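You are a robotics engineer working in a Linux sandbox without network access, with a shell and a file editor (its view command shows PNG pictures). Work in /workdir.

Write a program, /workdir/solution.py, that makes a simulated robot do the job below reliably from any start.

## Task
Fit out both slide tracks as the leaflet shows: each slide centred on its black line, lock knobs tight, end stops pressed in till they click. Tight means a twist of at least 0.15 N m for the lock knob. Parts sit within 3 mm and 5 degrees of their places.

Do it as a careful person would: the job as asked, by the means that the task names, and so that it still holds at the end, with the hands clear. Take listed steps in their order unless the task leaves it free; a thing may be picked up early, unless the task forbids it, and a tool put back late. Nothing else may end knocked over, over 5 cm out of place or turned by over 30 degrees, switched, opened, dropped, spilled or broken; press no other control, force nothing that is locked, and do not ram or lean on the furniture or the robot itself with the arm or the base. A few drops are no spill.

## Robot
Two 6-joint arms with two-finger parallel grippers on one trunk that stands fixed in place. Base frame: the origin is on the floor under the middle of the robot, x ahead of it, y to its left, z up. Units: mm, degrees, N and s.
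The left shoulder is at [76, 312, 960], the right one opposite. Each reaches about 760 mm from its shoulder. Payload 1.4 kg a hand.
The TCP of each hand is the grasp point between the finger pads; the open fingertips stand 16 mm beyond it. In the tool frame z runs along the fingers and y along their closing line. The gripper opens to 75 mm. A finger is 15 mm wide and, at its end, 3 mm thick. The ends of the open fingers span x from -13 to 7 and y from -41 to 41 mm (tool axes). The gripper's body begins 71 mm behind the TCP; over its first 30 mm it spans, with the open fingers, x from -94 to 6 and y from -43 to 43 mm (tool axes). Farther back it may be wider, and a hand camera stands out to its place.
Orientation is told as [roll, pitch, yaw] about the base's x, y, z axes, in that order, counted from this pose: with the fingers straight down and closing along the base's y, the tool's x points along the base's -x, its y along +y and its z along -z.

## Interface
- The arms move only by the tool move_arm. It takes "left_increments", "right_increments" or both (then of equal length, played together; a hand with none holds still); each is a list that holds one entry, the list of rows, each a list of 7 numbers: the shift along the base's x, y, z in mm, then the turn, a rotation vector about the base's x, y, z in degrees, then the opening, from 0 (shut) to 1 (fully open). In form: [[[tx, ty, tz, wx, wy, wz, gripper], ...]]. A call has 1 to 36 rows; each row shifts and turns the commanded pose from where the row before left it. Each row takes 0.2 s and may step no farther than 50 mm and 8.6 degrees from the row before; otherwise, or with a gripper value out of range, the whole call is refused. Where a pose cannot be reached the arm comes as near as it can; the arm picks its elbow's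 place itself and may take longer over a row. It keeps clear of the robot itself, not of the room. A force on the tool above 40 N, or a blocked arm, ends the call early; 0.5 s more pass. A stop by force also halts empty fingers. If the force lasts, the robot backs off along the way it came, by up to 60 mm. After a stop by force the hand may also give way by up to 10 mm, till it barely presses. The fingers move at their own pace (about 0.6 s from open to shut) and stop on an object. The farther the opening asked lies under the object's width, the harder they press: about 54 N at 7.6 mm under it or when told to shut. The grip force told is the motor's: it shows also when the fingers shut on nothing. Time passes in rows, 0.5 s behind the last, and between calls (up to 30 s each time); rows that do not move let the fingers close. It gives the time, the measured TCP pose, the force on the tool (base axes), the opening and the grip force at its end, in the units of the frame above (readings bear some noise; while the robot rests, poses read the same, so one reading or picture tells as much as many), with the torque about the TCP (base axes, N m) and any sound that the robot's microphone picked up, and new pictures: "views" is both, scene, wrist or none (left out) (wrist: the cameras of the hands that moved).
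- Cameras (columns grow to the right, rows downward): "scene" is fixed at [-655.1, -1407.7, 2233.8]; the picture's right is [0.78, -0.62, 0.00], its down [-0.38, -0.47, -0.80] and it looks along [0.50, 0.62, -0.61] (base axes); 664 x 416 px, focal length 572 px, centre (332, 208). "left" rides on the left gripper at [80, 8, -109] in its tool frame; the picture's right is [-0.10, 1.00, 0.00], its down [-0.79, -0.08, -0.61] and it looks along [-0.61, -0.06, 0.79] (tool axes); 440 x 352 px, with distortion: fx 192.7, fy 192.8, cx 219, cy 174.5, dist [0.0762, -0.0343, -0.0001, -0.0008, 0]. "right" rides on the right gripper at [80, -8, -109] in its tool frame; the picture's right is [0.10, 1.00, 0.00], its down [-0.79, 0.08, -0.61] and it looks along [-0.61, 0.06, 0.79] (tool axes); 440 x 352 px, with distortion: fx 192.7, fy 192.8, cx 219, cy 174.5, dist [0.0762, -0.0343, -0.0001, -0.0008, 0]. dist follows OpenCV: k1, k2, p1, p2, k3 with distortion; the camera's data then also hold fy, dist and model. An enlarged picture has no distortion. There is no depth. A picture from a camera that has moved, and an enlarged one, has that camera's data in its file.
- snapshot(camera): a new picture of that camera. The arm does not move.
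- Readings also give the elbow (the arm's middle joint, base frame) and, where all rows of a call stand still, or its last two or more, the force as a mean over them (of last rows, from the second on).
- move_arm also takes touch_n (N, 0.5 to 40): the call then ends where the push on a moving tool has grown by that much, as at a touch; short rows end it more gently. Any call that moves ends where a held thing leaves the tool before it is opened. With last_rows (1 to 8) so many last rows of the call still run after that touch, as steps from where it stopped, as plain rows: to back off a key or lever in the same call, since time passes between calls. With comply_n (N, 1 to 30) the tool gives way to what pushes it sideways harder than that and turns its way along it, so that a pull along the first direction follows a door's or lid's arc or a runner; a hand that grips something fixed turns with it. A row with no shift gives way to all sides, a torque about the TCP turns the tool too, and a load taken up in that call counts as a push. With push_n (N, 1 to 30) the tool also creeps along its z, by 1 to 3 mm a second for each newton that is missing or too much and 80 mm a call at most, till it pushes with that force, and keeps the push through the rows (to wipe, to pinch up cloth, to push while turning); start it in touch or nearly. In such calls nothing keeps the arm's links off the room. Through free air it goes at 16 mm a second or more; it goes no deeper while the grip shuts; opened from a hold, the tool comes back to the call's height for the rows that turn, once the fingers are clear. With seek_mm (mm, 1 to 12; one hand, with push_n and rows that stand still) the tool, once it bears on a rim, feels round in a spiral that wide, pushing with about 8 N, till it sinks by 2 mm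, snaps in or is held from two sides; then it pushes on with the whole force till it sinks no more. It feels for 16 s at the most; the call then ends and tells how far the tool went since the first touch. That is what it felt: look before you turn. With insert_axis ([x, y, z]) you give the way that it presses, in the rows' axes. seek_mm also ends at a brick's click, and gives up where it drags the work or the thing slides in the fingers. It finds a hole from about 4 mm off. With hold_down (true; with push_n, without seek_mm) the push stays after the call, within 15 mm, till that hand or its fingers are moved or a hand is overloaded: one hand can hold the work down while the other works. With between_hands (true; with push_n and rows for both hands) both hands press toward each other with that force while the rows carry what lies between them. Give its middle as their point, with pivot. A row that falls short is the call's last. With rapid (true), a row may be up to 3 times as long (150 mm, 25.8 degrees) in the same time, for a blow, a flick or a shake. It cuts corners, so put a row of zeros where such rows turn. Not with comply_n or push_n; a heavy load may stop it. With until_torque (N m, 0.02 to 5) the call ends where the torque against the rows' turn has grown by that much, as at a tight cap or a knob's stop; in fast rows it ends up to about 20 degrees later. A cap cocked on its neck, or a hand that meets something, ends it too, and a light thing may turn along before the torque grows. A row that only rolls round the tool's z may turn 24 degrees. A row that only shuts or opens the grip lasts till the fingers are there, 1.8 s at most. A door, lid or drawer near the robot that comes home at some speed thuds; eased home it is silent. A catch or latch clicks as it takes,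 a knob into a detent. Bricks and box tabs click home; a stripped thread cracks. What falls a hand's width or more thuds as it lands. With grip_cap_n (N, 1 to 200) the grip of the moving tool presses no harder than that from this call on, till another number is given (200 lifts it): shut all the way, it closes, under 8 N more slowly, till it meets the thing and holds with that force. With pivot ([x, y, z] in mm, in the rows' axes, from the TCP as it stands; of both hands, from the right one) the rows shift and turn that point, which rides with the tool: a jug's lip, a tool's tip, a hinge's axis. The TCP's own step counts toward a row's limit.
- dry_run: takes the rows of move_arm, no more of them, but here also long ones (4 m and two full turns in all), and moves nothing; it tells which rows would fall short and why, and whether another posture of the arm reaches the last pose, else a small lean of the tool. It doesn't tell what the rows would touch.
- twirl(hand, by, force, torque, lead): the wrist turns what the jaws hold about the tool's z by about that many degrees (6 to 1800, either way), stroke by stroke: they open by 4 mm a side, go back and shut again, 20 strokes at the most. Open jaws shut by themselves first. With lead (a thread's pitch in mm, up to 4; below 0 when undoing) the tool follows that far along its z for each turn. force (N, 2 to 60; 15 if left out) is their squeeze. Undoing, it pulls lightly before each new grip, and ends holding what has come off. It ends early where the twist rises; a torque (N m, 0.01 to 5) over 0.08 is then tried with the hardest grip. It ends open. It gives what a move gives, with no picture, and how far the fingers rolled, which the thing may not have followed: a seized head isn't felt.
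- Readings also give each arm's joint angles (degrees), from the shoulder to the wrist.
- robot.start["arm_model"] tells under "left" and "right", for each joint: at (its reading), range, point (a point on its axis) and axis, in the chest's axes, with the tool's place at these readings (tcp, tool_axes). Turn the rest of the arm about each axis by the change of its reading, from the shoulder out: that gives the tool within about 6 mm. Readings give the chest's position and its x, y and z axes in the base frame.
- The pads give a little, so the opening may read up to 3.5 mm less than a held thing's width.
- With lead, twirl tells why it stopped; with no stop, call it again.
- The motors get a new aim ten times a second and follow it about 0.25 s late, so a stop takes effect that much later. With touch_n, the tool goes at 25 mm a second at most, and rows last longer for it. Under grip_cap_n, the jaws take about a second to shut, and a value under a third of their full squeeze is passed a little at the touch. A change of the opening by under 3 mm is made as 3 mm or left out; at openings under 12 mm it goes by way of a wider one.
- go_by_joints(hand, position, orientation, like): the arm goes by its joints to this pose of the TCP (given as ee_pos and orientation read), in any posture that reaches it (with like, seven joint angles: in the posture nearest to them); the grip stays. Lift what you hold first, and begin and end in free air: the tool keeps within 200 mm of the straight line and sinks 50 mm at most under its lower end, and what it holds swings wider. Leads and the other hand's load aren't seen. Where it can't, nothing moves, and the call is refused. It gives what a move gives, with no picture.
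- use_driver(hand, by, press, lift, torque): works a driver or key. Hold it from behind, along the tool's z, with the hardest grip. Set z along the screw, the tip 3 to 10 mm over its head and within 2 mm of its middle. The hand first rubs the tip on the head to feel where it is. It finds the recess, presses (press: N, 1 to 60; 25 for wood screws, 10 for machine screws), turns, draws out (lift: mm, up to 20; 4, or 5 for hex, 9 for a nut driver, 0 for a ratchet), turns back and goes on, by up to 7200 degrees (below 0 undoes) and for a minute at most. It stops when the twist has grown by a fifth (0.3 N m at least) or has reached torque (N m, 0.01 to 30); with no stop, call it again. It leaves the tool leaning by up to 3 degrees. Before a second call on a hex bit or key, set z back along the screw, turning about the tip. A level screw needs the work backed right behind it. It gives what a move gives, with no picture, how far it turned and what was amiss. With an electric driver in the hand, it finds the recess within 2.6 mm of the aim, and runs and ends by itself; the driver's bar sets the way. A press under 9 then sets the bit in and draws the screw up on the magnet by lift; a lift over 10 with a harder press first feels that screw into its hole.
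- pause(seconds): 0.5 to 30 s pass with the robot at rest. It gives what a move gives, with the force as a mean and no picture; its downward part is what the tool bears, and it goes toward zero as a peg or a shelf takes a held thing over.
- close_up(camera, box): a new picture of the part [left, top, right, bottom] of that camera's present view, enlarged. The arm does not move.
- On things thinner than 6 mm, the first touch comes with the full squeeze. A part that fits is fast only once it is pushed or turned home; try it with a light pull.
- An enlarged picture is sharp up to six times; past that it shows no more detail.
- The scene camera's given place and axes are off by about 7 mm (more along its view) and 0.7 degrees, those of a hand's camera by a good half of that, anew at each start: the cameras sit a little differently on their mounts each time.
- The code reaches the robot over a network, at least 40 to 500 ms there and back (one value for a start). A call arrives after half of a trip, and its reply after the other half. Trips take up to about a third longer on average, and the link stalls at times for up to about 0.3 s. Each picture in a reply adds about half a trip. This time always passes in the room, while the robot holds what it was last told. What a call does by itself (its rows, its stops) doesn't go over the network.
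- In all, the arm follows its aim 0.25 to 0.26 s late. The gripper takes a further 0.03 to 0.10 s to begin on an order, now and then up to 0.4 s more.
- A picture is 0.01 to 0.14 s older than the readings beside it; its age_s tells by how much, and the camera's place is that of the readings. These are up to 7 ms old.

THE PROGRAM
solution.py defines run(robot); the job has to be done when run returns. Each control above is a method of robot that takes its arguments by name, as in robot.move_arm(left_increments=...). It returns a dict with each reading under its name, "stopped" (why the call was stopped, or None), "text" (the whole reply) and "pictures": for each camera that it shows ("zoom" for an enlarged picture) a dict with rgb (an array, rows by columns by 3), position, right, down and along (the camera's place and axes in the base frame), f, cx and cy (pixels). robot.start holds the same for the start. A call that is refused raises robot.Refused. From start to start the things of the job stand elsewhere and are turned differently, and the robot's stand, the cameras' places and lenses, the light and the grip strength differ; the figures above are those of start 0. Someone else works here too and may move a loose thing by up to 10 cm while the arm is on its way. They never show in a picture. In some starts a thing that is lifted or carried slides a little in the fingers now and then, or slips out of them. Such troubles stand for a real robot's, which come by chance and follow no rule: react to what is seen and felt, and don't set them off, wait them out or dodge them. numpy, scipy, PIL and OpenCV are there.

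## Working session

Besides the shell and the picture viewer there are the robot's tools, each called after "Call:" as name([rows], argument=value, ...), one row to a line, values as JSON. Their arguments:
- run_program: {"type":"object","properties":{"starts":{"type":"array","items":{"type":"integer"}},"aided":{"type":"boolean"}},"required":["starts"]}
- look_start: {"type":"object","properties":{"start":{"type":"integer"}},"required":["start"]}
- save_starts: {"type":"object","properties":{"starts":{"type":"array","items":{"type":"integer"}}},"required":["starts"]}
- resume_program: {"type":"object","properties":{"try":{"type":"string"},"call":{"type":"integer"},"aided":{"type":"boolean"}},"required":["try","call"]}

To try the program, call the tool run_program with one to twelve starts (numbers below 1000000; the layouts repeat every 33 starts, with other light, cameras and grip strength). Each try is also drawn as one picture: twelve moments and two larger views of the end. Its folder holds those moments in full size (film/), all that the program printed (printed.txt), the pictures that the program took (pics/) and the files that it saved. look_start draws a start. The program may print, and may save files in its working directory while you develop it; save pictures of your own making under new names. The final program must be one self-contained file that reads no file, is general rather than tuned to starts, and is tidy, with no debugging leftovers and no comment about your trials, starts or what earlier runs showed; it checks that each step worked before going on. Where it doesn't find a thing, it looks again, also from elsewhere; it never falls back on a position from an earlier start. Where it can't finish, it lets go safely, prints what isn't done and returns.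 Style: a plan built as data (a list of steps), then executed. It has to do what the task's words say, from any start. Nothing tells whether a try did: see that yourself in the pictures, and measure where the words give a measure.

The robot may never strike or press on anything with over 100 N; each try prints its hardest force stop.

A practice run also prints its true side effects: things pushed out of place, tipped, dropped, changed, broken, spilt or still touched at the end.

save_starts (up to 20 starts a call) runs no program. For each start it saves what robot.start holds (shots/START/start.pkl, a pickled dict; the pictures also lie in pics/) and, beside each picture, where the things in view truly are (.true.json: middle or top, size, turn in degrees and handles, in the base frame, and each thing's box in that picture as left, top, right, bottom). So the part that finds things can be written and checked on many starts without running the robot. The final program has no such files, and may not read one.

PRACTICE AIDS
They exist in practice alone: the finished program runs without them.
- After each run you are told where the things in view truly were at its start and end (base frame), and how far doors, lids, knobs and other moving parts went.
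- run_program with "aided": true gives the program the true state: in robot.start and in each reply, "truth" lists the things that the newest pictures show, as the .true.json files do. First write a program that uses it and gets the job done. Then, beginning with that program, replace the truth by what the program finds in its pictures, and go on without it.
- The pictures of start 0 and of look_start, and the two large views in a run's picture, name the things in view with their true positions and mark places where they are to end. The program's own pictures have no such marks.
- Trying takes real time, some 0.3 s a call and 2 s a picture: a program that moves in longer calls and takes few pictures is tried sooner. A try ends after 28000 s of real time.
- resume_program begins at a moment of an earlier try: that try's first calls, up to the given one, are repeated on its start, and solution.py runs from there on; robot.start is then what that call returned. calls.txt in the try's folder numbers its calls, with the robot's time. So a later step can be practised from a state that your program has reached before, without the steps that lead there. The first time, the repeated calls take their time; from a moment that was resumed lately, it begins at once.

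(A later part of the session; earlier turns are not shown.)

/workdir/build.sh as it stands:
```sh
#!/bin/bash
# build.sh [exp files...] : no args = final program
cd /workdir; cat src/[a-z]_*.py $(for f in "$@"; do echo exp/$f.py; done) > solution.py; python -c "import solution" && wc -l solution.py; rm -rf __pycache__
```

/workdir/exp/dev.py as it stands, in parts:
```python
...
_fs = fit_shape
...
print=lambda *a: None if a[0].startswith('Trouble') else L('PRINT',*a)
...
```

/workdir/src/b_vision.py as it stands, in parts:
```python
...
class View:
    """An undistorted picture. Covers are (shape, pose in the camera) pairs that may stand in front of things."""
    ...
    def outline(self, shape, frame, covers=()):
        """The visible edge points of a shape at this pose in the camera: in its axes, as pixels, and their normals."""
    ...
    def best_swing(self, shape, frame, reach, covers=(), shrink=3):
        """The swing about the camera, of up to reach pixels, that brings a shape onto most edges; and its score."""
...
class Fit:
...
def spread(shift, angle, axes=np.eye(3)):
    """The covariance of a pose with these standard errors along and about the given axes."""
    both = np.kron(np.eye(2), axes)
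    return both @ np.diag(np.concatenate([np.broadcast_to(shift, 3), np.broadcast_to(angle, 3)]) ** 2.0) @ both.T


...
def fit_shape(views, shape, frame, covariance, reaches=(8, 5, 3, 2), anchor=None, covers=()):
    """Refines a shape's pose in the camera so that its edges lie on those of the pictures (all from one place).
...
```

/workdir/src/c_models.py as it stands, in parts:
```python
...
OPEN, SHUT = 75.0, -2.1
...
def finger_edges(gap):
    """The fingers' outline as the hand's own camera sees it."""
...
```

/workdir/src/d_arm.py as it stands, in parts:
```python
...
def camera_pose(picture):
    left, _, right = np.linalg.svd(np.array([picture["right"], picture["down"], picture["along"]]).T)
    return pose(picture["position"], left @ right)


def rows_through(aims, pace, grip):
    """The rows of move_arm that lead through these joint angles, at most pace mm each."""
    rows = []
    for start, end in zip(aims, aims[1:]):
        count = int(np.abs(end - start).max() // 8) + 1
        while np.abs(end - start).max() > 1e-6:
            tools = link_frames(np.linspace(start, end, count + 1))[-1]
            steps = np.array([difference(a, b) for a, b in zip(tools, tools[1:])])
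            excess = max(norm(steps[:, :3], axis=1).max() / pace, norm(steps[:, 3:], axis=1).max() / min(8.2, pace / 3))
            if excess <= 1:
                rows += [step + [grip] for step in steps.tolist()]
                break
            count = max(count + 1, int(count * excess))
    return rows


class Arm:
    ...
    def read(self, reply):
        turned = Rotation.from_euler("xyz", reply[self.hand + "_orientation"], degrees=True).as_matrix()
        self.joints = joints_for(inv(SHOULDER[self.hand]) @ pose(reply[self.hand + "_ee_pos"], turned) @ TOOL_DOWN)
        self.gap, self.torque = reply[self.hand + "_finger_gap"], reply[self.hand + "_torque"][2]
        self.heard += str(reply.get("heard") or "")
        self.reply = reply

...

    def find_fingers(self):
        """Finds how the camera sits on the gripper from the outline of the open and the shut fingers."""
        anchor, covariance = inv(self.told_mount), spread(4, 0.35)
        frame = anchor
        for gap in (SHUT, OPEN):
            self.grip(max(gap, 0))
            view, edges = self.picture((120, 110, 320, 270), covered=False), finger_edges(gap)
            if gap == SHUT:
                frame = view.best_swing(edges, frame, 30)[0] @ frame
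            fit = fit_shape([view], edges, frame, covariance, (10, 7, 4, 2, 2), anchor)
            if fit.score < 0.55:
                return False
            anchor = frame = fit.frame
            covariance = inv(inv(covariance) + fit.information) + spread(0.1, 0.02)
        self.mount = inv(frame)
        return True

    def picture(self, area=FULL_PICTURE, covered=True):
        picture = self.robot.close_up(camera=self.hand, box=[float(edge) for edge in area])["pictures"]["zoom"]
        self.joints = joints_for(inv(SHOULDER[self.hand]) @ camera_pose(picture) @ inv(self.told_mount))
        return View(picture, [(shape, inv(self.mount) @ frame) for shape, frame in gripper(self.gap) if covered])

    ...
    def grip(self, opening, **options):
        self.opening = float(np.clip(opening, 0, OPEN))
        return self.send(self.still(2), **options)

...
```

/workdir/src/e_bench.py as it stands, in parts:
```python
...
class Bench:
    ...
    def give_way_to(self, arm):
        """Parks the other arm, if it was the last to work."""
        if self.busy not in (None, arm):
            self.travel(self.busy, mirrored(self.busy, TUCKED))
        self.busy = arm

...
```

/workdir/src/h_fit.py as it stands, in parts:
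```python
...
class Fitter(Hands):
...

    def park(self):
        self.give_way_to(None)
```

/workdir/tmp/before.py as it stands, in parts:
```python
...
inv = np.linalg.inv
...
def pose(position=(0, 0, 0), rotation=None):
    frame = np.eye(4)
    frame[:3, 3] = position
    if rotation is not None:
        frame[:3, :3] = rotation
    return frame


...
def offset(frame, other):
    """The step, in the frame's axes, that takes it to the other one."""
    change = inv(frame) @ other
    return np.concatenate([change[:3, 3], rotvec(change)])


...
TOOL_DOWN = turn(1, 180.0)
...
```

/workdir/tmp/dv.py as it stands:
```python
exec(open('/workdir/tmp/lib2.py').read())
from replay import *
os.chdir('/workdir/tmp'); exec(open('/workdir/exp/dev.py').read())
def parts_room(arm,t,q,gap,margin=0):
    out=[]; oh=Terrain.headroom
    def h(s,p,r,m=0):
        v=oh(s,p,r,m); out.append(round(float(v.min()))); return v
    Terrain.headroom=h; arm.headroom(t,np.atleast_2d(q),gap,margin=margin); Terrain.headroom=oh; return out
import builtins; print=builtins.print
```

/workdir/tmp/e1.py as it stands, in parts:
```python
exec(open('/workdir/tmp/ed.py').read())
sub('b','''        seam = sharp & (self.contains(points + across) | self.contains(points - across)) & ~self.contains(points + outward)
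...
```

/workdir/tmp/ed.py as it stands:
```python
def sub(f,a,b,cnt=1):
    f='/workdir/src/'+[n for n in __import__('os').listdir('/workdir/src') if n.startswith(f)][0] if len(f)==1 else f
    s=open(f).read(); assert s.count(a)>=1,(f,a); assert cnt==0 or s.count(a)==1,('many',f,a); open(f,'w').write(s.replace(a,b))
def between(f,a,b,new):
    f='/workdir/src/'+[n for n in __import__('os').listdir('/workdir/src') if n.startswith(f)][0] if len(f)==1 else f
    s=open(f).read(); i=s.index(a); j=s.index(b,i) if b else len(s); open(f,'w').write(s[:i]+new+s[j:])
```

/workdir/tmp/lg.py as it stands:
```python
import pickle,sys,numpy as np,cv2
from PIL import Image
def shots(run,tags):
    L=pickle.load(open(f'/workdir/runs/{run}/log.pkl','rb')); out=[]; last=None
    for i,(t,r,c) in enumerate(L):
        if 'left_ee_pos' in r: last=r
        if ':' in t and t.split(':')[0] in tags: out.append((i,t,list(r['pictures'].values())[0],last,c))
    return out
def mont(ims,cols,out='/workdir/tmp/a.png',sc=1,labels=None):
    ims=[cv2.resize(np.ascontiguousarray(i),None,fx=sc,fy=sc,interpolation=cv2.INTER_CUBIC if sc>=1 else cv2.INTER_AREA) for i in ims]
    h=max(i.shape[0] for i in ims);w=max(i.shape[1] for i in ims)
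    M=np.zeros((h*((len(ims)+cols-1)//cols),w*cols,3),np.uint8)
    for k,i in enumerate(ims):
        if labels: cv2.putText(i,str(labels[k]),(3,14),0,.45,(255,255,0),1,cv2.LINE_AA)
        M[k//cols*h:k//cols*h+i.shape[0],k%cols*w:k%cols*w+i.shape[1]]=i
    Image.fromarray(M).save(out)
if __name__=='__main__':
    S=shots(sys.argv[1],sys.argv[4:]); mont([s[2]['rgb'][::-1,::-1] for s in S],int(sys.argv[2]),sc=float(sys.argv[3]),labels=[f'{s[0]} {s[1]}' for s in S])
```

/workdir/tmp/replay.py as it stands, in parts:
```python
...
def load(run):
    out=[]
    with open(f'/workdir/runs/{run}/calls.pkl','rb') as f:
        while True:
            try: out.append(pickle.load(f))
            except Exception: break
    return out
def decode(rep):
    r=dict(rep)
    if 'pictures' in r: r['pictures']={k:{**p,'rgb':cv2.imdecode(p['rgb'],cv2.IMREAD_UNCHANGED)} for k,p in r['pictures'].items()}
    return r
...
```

```bash
cd /workdir && ./build.sh && cat tmp/lib2.py | head -40; cat > tmp/q5.py <<'EOF'
exec(open('/workdir/tmp/dv.py').read())
import glob,sys
def finger_pairs(run,upto=140):
    out=[]; start=None; prev=None
    with open(f'/workdir/runs/{run}/calls.pkl','rb') as f:
        for i in range(upto):
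            try: n,name,kw,r=pickle.load(f)
            except Exception: break
            if name=='start': start=decode(r)
            if name=='close_up' and kw['box']==[120.,110.,320.,270.]:
                h=kw['camera']; pic=decode(r)['pictures']['zoom']
                if gap[h]<10: prev=pic
                else: out.append((h,prev,pic,gap[h]))
            if 'left_finger_gap' in r: gap={h:r[h+'_finger_gap'] for h in ('left','right')}
    return start,out
def told(start,h):
    t=pose(start[h+'_ee_pos'],Rotation.from_euler('xyz',start[h+'_orientation'],degrees=True).as_matrix())@TOOL_DOWN
    return inv(t)@camera_pose(start['pictures'][h])
def overlay(view,edges,frame):
    im=view.rgb.copy()
    for p in view.outline(edges,frame)[1]: cv2.circle(im,tuple(p.round().astype(int)),1,(0,255,0),-1)
    return im[...,::-1]
if __name__=='__main__':
  ims=[]
  for run in ['042_start85']+[d.split('/')[-1] for r in ('038','040','042') for d in sorted(glob.glob(f'/workdir/runs/{r}_start*')) if '042_start85' not in d]:
    start,pairs=finger_pairs(run); s=run+' '
    for h,a,b,g in pairs[:4]:
        anchor,cov=inv(told(start,h)),spread(4,.35); frame=anchor; s+=f' | {h[0]} g{g}'
        for gap,pic in ((SHUT,a),(OPEN,b)):
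            view,edges=View(pic),finger_edges(gap)
            if gap==SHUT: frame=view.best_swing(edges,frame,30)[0]@frame
            f0=frame
            fit=_fs([view],edges,frame,cov,(10,7,4,2,2),anchor); s+=f' {fit.score:.2f}'
            if run=='042_start85' and len(ims)<3: ims+=[overlay(view,edges,fit.frame)]+([overlay(view,edges,f0)] if gap==OPEN else [])
            anchor=frame=fit.frame; cov=inv(inv(cov)+fit.information)+spread(.1,.02)
        s+=f' {offset(told(start,h),inv(frame)).round(1)[:3]}'
    print(s)
  cv2.imwrite('/workdir/tmp/p.png',np.hstack(ims))
EOF
python tmp/q5.py | cut -c1-200
```

```text
2238 solution.py
import pickle,sys,time,glob,os
for _f in sorted(glob.glob('/workdir/src/[a-z]_*.py')): exec(compile(open(_f).read(),_f,'exec'))
sys.path.insert(0,'/workdir/tmp')
from lg import shots,mont
np.set_printoptions(precision=2,suppress=True,linewidth=200)
def campose(p):
    u,_,v=np.linalg.svd(np.array([p['right'],p['down'],p['along']]).T); return pose(p['position'],u@v)
def draw(view,items,sc=1):
    im=cv2.resize(view.rgb,None,fx=sc,fy=sc,interpolation=cv2.INTER_CUBIC)
    for k,(sh,fr) in enumerate(items):
        for p in view.outline(sh,fr)[1]:
            cv2.circle(im,tuple(int(round(x*16)) for x in (p+.5)*sc-.5),12,[(255,0,255),(0,255,255),(255,0,0),(0,255,0)][k%4],-1,cv2.LINE_AA,4)
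    return im
042_start85  | r g74.8 0.66 0.23 [-3.  -2.6  2.4] | r g74.8 0.69 0.14 [-3.  -2.6  3.7] | r g75.0 0.77 0.14 [-3.2 -2.6  2.3] | r g75.0 0.79 0.23 [-2.8 -2.7  5.5]
038_start52  | r g75.0 0.96 0.94 [-1.7  1.  -2. ] | l g75.0 0.96 0.99 [2.1 2.9 4.4]
038_start66  | r g75.0 0.98 0.96 [-2.1 -4.3  8.5] | l g75.0 0.96 0.92 [-1.2 -0.1 -8.3]
038_start67  | r g75.0 0.97 0.95 [-1.4  2.5 -6.3] | l g75.0 0.97 0.87 [-2.6 -0.8 -7.3]
038_start68  | r g75.0 0.96 0.88 [ 6.5 -2.2  2. ] | l g74.7 0.99 0.95 [-2.5 -5.2  3.6]
038_start69  | r g75.1 0.96 0.95 [-1.6  0.9 -8.9] | l g75.1 0.90 0.93 [-0.2  2.5  4.1]
038_start70  | r g74.9 0.99 0.96 [ 1.6 -3.2  0.8] | l g74.9 0.97 0.96 [-3.9  2.3  0.2]
038_start71  | r g74.5 0.96 0.92 [-0.3 -2.3 -3. ] | l g75.1 0.97 0.99 [-5.8 -0.1 -1.7]
038_start76  | r g75.0 0.96 0.90 [-2.4 -0.7  0.7] | l g75.0 0.97 0.97 [-1.2 -1.4 -1. ]
038_start78  | r g74.8 0.99 0.97 [-3.2  2.8  3.3] | l g74.8 0.97 0.94 [-0.5  0.6 -9.5]
038_start79  | r g74.6 0.94 0.95 [-0.3  2.2  1.3] | l g74.9 0.99 0.92 [-0.5 -2.5  1. ]
038_start80  | r g74.9 1.00 0.95 [ 2.3  0.8 -2.1] | l g74.9 0.98 0.93 [-0.7  1.5 -2.8]
038_start81  | r g75.0 0.99 0.97 [-2.8 -8.1  8.6] | l g75.0 0.98 0.92 [ 1.2 -2.7 -0.4]
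040_start100  | r g74.9 0.96 0.95 [ 0.4 -1.  -0.2] | l g74.9 0.98 0.92 [ 3.3 -0.7  3. ]
040_start115  | r g74.9 0.97 0.95 [-1.8 -1.2 -4.8] | l g74.6 0.96 0.88 [-4.6  4.1 -4.1]
040_start71  | r g74.5 0.96 0.92 [-0.3 -2.3 -2.9] | l g75.1 0.96 0.98 [-5.8 -0.1 -1.7]
040_start76  | r g75.0 0.96 0.90 [-2.4 -0.7  0.7] | l g75.0 0.95 0.96 [-1.2 -1.4 -1. ]
040_start78  | r g74.8 0.99 0.97 [-3.2  2.8  3.3] | l g74.8 0.97 0.93 [-0.5  0.6 -9.5]
040_start79  | r g74.6 0.96 0.95 [-0.2  2.2  1.3] | l g74.9 0.99 0.92 [-0.5 -2.5  1. ]
040_start84  | r g74.9 0.98 0.95 [-0.4 -1.7  1.2] | l g74.9 0.98 0.98 [-0.2 -2.6 -0.9]
040_start99  | r g74.4 0.97 0.97 [-0.2 -2.3  1.2] | l g75.0 0.99 0.89 [-0.6  1.   1.9]
042_start101  | r g74.5 0.96 0.90 [3.2 1.5 6.8] | l g74.9 0.99 0.91 [-0.1  2.8 -3.1]
042_start42  | r g75.0 0.96 0.96 [ 4.5 -2.  -0.3] | l g74.7 0.96 0.96 [ 5.4  1.8 -1.3]
042_start46  | r g74.4 0.96 0.97 [ 0.3 -0.1 -8.7] | l g74.5 0.99 0.95 [-0.2 -1.7 -3.2]
042_start77  | r g74.8 0.96 0.97 [ 3.2 -3.5 -6.6] | l g75.0 0.98 0.91 [-2.4 -0.4 10.8]
042_start82  | r g75.1 1.00 0.95 [-2.1 -0.7 -4.4] | l g74.8 0.99 0.92 [ 2.  -0.9 -4.5]
```

View /workdir/tmp/p.png

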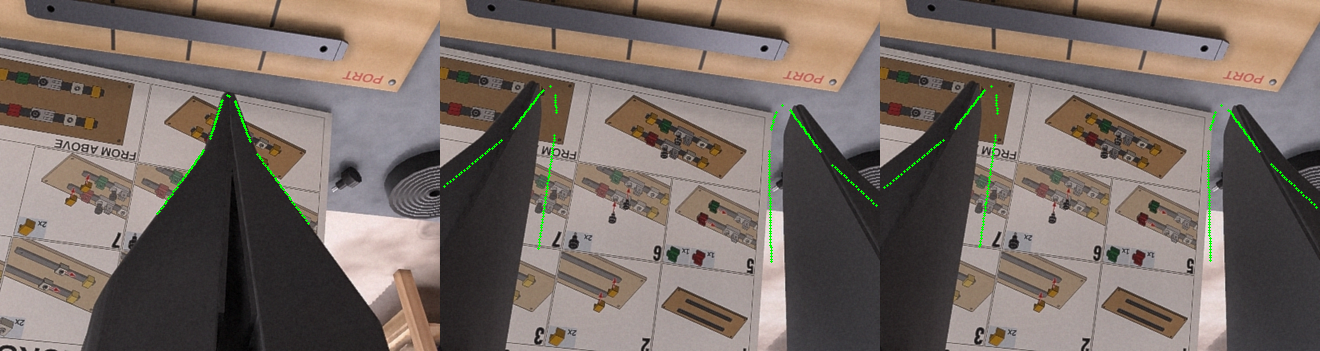

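```bash
cd /workdir && python - <<'EOF'
exec(open('/workdir/tmp/ed.py').read())
between('d','    def find_fingers(self):','    def picture(','''    def find_fingers(self):
        """Finds how the camera sits on the gripper from the outline of the shut and the open fingers."""
        outlines = []
        for gap in (SHUT, OPEN):
            self.grip(max(gap, 0))
            outlines.append((self.picture((120, 110, 320, 270), covered=False), finger_edges(gap)))
        fits = [fit_fingers(outlines, pose(Z * depth) @ inv(self.told_mount)) for depth in range(-28, 29, 7)]
        fit = max(fits, key=lambda fit: fit.score)
        if fit.score > 0.55:
            self.mount = inv(fit.frame)
        return fit.score > 0.55

''')
sub('d','''def rows_through(''','''def fit_fingers(outlines, anchor):
    """The tool's pose in the camera, near the anchor, from (view, edges) pairs. Its score is that of the worse pair."""
    view, edges = outlines[0]
    frame, covariance, score = view.best_swing(edges, anchor, 45)[0] @ anchor, spread(4, 0.35), 1.0
    for view, edges in outlines:
        fit = fit_shape([view], edges, frame, covariance, (10, 7, 4, 2, 2), anchor)
        anchor = frame = fit.frame
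        covariance, score = inv(inv(covariance) + fit.information) + spread(0.1, 0.02), min(score, fit.score)
    return Fit(frame, score)


def rows_through(''')
sub('h','''    def park(self):
        self.give_way_to(None)''','''    def park(self):
        if self.busy and self.busy.sightings:
            self.give_way_to(None)''')
EOF
cat > tmp/q6.py <<'EOF'
exec(open('/workdir/tmp/q5.py').read().split("if __name__")[0])
for run in ['042_start85']+[d.split('/')[-1] for r in ('038','040','042') for d in sorted(glob.glob(f'/workdir/runs/{r}_start*')) if '042_start85' not in d]:
    start,pairs=finger_pairs(run)
    for h,a,b,g in pairs[:4]:
        o=[(View(a),finger_edges(SHUT)),(View(b),finger_edges(OPEN))]; t=time.time()
        fits=[fit_fingers(o,pose(Z*d)@inv(told(start,h))) for d in range(-28,29,7)]; t=time.time()-t
        best=max(fits,key=lambda f:f.score); good=[f for f in fits if f.score>best.score-0.04]
        print(run[4:],h[0],' '.join(f'{f.score:.2f}'[1:] for f in fits),offset(told(start,h),inv(best.frame)).round(1)[:3],'vs mid',offset(fits[4].frame,best.frame).round(1)[:3],'spread',np.ptp([offset(best.frame,f.frame) for f in good],axis=0).round(1)[:3])
EOF
python tmp/q6.py | sed -E 's/ +/ /g' | cut -c1-170 | head -44
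```

```text
start85 r .93 .93 .93 .94 .23 .21 .22 .18 .09 [-2.6 -3.3 19.7] vs mid [ 9.7 -1.4 -14.3] spread [0. 0. 0.1]
start85 r .94 .95 .95 .95 .14 .09 .11 .13 .12 [-2.6 -3.4 19.7] vs mid [ 9. -1.2 -13.2] spread [0. 0. 0.1]
start85 r .94 .94 .95 .95 .14 .10 .09 .09 .09 [-2.6 -3.3 20. ] vs mid [ 9.9 -1.3 -14.7] spread [0. 0. 0.1]
start85 r .82 .84 .83 .84 .23 .11 .12 .15 .12 [-2.7 -3.4 19.9] vs mid [ 8.1 -1.1 -11.9] spread [0. 0. 0.1]
start52 r .04 .03 .80 .94 .94 .94 .94 .27 .15 [-1.7 1. -1.9] vs mid [ 0. -0. -0.] spread [0.1 0. 0.1]
start52 l .07 .04 .96 .94 .96 .95 .15 .13 .08 [2.1 2.9 4.4] vs mid [0. 0. 0.] spread [0.1 0. 0.1]
start66 r .03 .96 .96 .96 .96 .28 .14 .18 .11 [-2.1 -4.4 8.6] vs mid [ 0. -0. -0.1] spread [0. 0. 0.1]
start66 l .06 .03 .03 .92 .92 .93 .93 .93 .19 [-1.2 -0. -8.3] vs mid [-0. 0. 0.] spread [0.1 0. 0.2]
start67 r .02 .06 .02 .76 .95 .95 .95 .92 .12 [-1.4 2.6 -6.4] vs mid [-0. 0. 0.1] spread [0.1 0. 0.1]
start67 l .05 .02 .05 .87 .87 .87 .87 .86 .11 [-2.6 -0.8 -7.4] vs mid [-0. -0. 0.1] spread [0.1 0. 0.1]
start68 r .04 .04 .88 .88 .88 .88 .23 .18 .08 [ 6.5 -2.2 2. ] vs mid [ 0. -0. -0.] spread [0.1 0. 0.1]
start68 l .04 .94 .94 .95 .95 .95 .14 .11 .17 [-2.5 -5.2 3.6] vs mid [-0. -0. 0.] spread [0. 0. 0.1]
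start69 r .03 .02 .01 .74 .95 .95 .95 .95 .16 [-1.5 1.1 -9. ] vs mid [-0.1 -0. 0.1] spread [0.1 0. 0.1]
start69 l .01 .90 .91 .93 .90 .92 .18 .10 .09 [-0.2 2.5 4.1] vs mid [ 0. -0. -0.] spread [0.1 0.1 0.2]
start70 r .04 .03 .96 .96 .96 .96 .96 .19 .12 [ 1.6 -3.2 0.9] vs mid [ 0. -0. -0.1] spread [0.1 0. 0.2]
start70 l .03 .02 .95 .96 .96 .96 .96 .14 .09 [-3.9 2.3 0.2] vs mid [ 0. -0. 0.] spread [0.1 0. 0.2]
start71 r .05 .07 .92 .93 .92 .92 .92 .21 .20 [-0.2 -2.3 -2.9] vs mid [ 0. -0. -0.] spread [0.1 0.1 0.1]
start71 l .02 .00 .98 .98 .97 .98 .96 .36 .24 [-5.8 -0.1 -1.6] vs mid [ 0. -0. -0.] spread [0.1 0. 0.1]
start76 r .09 .05 .90 .90 .90 .90 .89 .15 .13 [-2.4 -0.7 0.7] vs mid [-0. 0. 0.] spread [0.1 0. 0.2]
start76 l .04 .04 .88 .96 .97 .96 .95 .18 .13 [-1.2 -1.4 -1. ] vs mid [-0. 0. 0.] spread [0. 0. 0.1]
start78 r .09 .09 .97 .97 .97 .97 .23 .13 .08 [-3.2 2.8 3.3] vs mid [ 0. -0. -0.] spread [0. 0. 0.1]
start78 l .07 .05 .02 .80 .94 .94 .94 .94 .12 [-0.5 0.6 -9.5] vs mid [0. 0. 0.] spread [0.1 0. 0.2]
start79 r .04 .04 .81 .95 .94 .95 .11 .20 .18 [-0.2 2.2 1.3] vs mid [ 0. -0. -0.] spread [0. 0. 0.1]
start79 l .04 .02 .91 .92 .92 .92 .15 .20 .11 [-0.5 -2.5 1. ] vs mid [-0. -0. 0.] spread [0. 0. 0.1]
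start80 r .03 .00 .96 .95 .95 .94 .93 .26 .17 [ 2.2 0.8 -2. ] vs mid [ 0. 0. -0.1] spread [0.1 0. 0.2]
start80 l .07 .03 .78 .93 .93 .93 .94 .15 .12 [-0.8 1.5 -2.9] vs mid [-0. 0. 0.1] spread [0.1 0. 0.1]
start81 r .02 .97 .97 .97 .97 .19 .19 .11 .14 [-2.7 -8.2 8.6] vs mid [ 0. 0. -0.] spread [0. 0. 0.]
start81 l .05 .04 .74 .92 .92 .92 .91 .15 .10 [ 1.2 -2.7 -0.4] vs mid [-0. 0. 0.] spread [0.1 0. 0.2]
start100 r .01 .01 .85 .93 .95 .95 .95 .14 .11 [ 0.4 -1. -0.2] vs mid [ 0. -0. 0.] spread [0. 0. 0.1]
start100 l .02 .07 .92 .93 .92 .92 .19 .13 .07 [ 3.2 -0.7 3. ] vs mid [ 0. 0. -0.] spread [0. 0. 0.1]
start115 r .04 .02 .02 .96 .95 .96 .96 .95 .13 [-1.7 -1.2 -4.8] vs mid [ 0. -0. -0.] spread [0. 0.1 0.1]
start115 l .04 .03 .88 .89 .88 .89 .88 .87 .15 [-4.6 4. -4.1] vs mid [ 0. 0. -0.] spread [0.1 0.1 0.2]
start71 r .05 .07 .93 .92 .92 .92 .92 .22 .21 [-0.2 -2.3 -2.9] vs mid [ 0. -0. -0.] spread [0. 0.1 0.1]
start71 l .03 .01 .96 .96 .96 .96 .96 .37 .32 [-5.8 -0.1 -1.6] vs mid [ 0. -0. -0.] spread [0.1 0. 0.1]
start76 r .09 .04 .90 .90 .90 .89 .89 .15 .12 [-2.4 -0.7 0.7] vs mid [ 0. 0. -0.] spread [0.1 0. 0.2]
start76 l .05 .04 .95 .94 .95 .94 .96 .21 .10 [-1.2 -1.4 -1.1] vs mid [-0. -0. 0.1] spread [0.1 0. 0.1]
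start78 r .09 .09 .97 .97 .97 .97 .23 .13 .08 [-3.2 2.8 3.3] vs mid [ 0. -0. -0.] spread [0. 0. 0.1]
start78 l .08 .06 .03 .79 .93 .93 .94 .93 .11 [-0.6 0.6 -9.6] vs mid [-0. 0. 0.1] spread [0.1 0. 0.2]
start79 r .04 .05 .81 .95 .95 .95 .15 .20 .17 [-0.2 2.2 1.3] vs mid [ 0. -0. -0.] spread [0. 0. 0.1]
start79 l .05 .03 .91 .91 .92 .91 .11 .21 .10 [-0.5 -2.5 1. ] vs mid [ 0. -0. 0.] spread [0. 0. 0.1]
start84 r .02 .01 .96 .95 .95 .95 .31 .26 .23 [-0.5 -1.7 1.3] vs mid [ 0. 0. -0.1] spread [0. 0. 0.1]
start84 l .03 .01 .98 .98 .98 .97 .97 .14 .09 [-0.3 -2.6 -0.8] vs mid [ 0. 0. -0.] spread [0.1 0. 0.1]
start99 r .06 .01 .96 .96 .97 .97 .72 .13 .08 [-0.2 -2.3 1.2] vs mid [0. 0. 0.] spread [0.1 0. 0.1]
start99 l .02 .03 .75 .88 .89 .89 .14 .16 .12 [-0.6 1. 1.9] vs mid [ 0. -0. 0.] spread [0. 0. 0.1]
```

```bash
cd /workdir && ls && ls src exp && cat build.sh && wc -l src/* && cat src/z_run.py
```

```text
build.sh
dev.txt
exp
old
pics
runs
shots
solution.py
src
start0
tmp
exp:
dev.py
e1.py
e2.py
e3.py
e4.py
h.py
k1.py
k2.py
k3.py
k4.py
k5.py
k6.py
p1.py
p2.py
p3.py
p4.py
p5.py
p6.py
r.py
s1.py
s2.py
t1.py
t2.py

src:
a_geom.py
b_vision.py
c_models.py
d_arm.py
e_bench.py
f_plan.py
g_hands.py
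h_fit.py
z_run.py
#!/bin/bash
# build.sh [exp files...] : no args = final program
cd /workdir; cat src/[a-z]_*.py $(for f in "$@"; do echo exp/$f.py; done) > solution.py; python -c "import solution" && wc -l solution.py; rm -rf __pycache__
   120 src/a_geom.py
   298 src/b_vision.py
   136 src/c_models.py
   247 src/d_arm.py
   531 src/e_bench.py
   157 src/f_plan.py
   243 src/g_hands.py
   444 src/h_fit.py
    69 src/z_run.py
  2245 total


# ---------------------------------------------------------------- the plan

@dataclass
class Step:
    text: str
    action: object
    arguments: tuple = ()


PORT, STARBOARD = TRACK_X, -TRACK_X
TRACKS = {"port": PORT, "starboard": STARBOARD}
PLAN = [
    Step("find the board and the parts", Fitter.prepare),
    *(Step(f"press an end stop into the lettered end of the {name} track", Fitter.fit_stop, (x, STOP_Y))
      for name, x in TRACKS.items()),
    *(Step(f"slide a snap slide onto the {name} track", Fitter.fit_slide, (SNAP_SLIDE, x, 75))
      for name, x in TRACKS.items()),
    *(Step(f"slide a hinge car onto the {name} track", Fitter.fit_slide, (HINGE_CAR, x, 0))
      for name, x in TRACKS.items()),
    Step("slide the red eye slide onto the port track", Fitter.fit_slide, (RED_EYE, PORT, -75)),
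    Step("slide the green eye slide onto the starboard track", Fitter.fit_slide, (GREEN_EYE, STARBOARD, -75)),
    *(Step(f"screw a lock knob tight in the {name} hinge car", Fitter.fit_knob, (x,)) for name, x in TRACKS.items()),
    *(Step(f"press an end stop into the open end of the {name} track", Fitter.fit_stop, (x, -STOP_Y))
      for name, x in TRACKS.items()),
    Step("check that the slides are still on their lines", Fitter.check_slides),
    Step("take the hands clear", Fitter.park),
]
TRIES = 12


def attempt(robot, action, *arguments):
    """Runs an action; gives the trouble that it met, if any."""
    try:
        action(*arguments)
    except (Trouble, robot.Refused, ValueError, IndexError) as trouble:
        return trouble
    return None


def free_hands(robot, fitter):
    for last_resort in (False, False, False, True):
        attempt(robot, fitter.recover, last_resort)
        if not any(arm.load for arm in fitter.arms):
            return


def carry_out(robot, fitter, step):
    """Tries a step till it has worked. Each try goes on from what is known of the bench by then."""
    for _ in range(TRIES):
        trouble = attempt(robot, step.action, fitter, *step.arguments)
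        if trouble is None:
            return True
        print(f"Trouble with '{step.text}': {trouble}")
        if not isinstance(trouble, Replan):
            free_hands(robot, fitter)
    return False


def run(robot):
    fitter = Fitter(robot)
    for index, step in enumerate(PLAN):
        if not carry_out(robot, fitter, step):
            free_hands(robot, fitter)
            attempt(robot, fitter.park)
            print("Not done: " + "; ".join(left.text for left in PLAN[index:]))
            return
    print("Both slide tracks are fitted out.")
```

```bash
cd /workdir; ls runs | tail -20
```

```text
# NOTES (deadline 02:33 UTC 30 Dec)
Develop on layouts 0-19 (+33k); keep layouts 20-32 unseen for final validation.
Leaflet: 1) 2 stops at lettered (+y) end, pressed down onto track (peg in hole) 2) snap slides from -y end 3) hinge cars (ears toward +y, boss toward -y)
4) red eye slide far(PORT) track, green near(STARBOARD) 5) knobs into car bosses 6) 2 stops at -y end. Knobs lie on side; wooden block w/ 2 holes.
Table z=740, board fixed yaw 0, stand shifts. tmp/m.py out cols scale files = montage.
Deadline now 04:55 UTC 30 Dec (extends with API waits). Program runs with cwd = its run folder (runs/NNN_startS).
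src/geom.py (FK/IK ok), src/vision.py (Shape/View/fit_shape edge fitter works). tmp/lib.py offline helpers (draw, mont, bundle), tmp/lg.py shots().
Unreachable rows reset the commanded pose -> check IK always. J4 limit 88 limits vertical tool when high.
Pose error = joint offsets + base shift(5-10mm)/tilt(1deg) + cam mount (+backlash .1deg); residual .7mm/.1deg.
Board frame (centre top, z=752): x+-95,y+-230,th12; tracks x=+-48 hw12 z7..12, taper from y141.5 to 150 (hw 9), web hw3 at nose; holes y+-128 r3.5; lines y=-75,0,75 hw2 x+-91; screws (+-83,+-218) r4
slides: L16(hinge31) w17 lips 0..6.2 (inner 6.5) slot to 12.8 (hw12.45) roof 18; snap stud r4 z22-25 cone r8; eye lug +-14x+-5 to z40 hole z29 r6.7; hinge ears x-29.2..-5.4 y4.6..9.5 z44 (hole x-17.5 z33.7 r3.5) boss x18.6 r7.6 z31.5 chamfer r4.3
stop: x+-12,y+-17, legs inner 12.6 to z12.3, roof 23 (round 2), peg below. knob: pin r3 z0-12, shank r6 ->28, head r12.8 ->42. block 32x90x16 holes +-29 at board+(70,330)
=> slide standing on board can be pushed on rail.
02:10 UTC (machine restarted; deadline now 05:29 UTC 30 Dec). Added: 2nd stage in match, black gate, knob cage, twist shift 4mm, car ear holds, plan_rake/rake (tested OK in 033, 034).
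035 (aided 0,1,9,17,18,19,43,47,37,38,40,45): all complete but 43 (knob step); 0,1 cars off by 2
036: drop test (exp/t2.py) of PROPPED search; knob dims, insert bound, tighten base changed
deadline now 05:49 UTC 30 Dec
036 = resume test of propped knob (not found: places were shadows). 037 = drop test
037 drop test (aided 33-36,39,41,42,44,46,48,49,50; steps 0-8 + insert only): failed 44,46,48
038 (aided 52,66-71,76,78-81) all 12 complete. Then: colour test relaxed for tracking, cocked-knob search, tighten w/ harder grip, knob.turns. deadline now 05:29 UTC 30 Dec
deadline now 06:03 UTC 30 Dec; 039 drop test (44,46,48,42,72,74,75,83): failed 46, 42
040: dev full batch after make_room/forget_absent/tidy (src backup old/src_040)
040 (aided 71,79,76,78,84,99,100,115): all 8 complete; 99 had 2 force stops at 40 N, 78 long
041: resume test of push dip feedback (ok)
039_start48
039_start72
039_start74
039_start75
039_start83
040_start100
040_start115
040_start71
040_start76
040_start78
040_start79
040_start84
040_start99
041_start78
042_start101
042_start42
042_start46
042_start77
042_start82
042_start85
```

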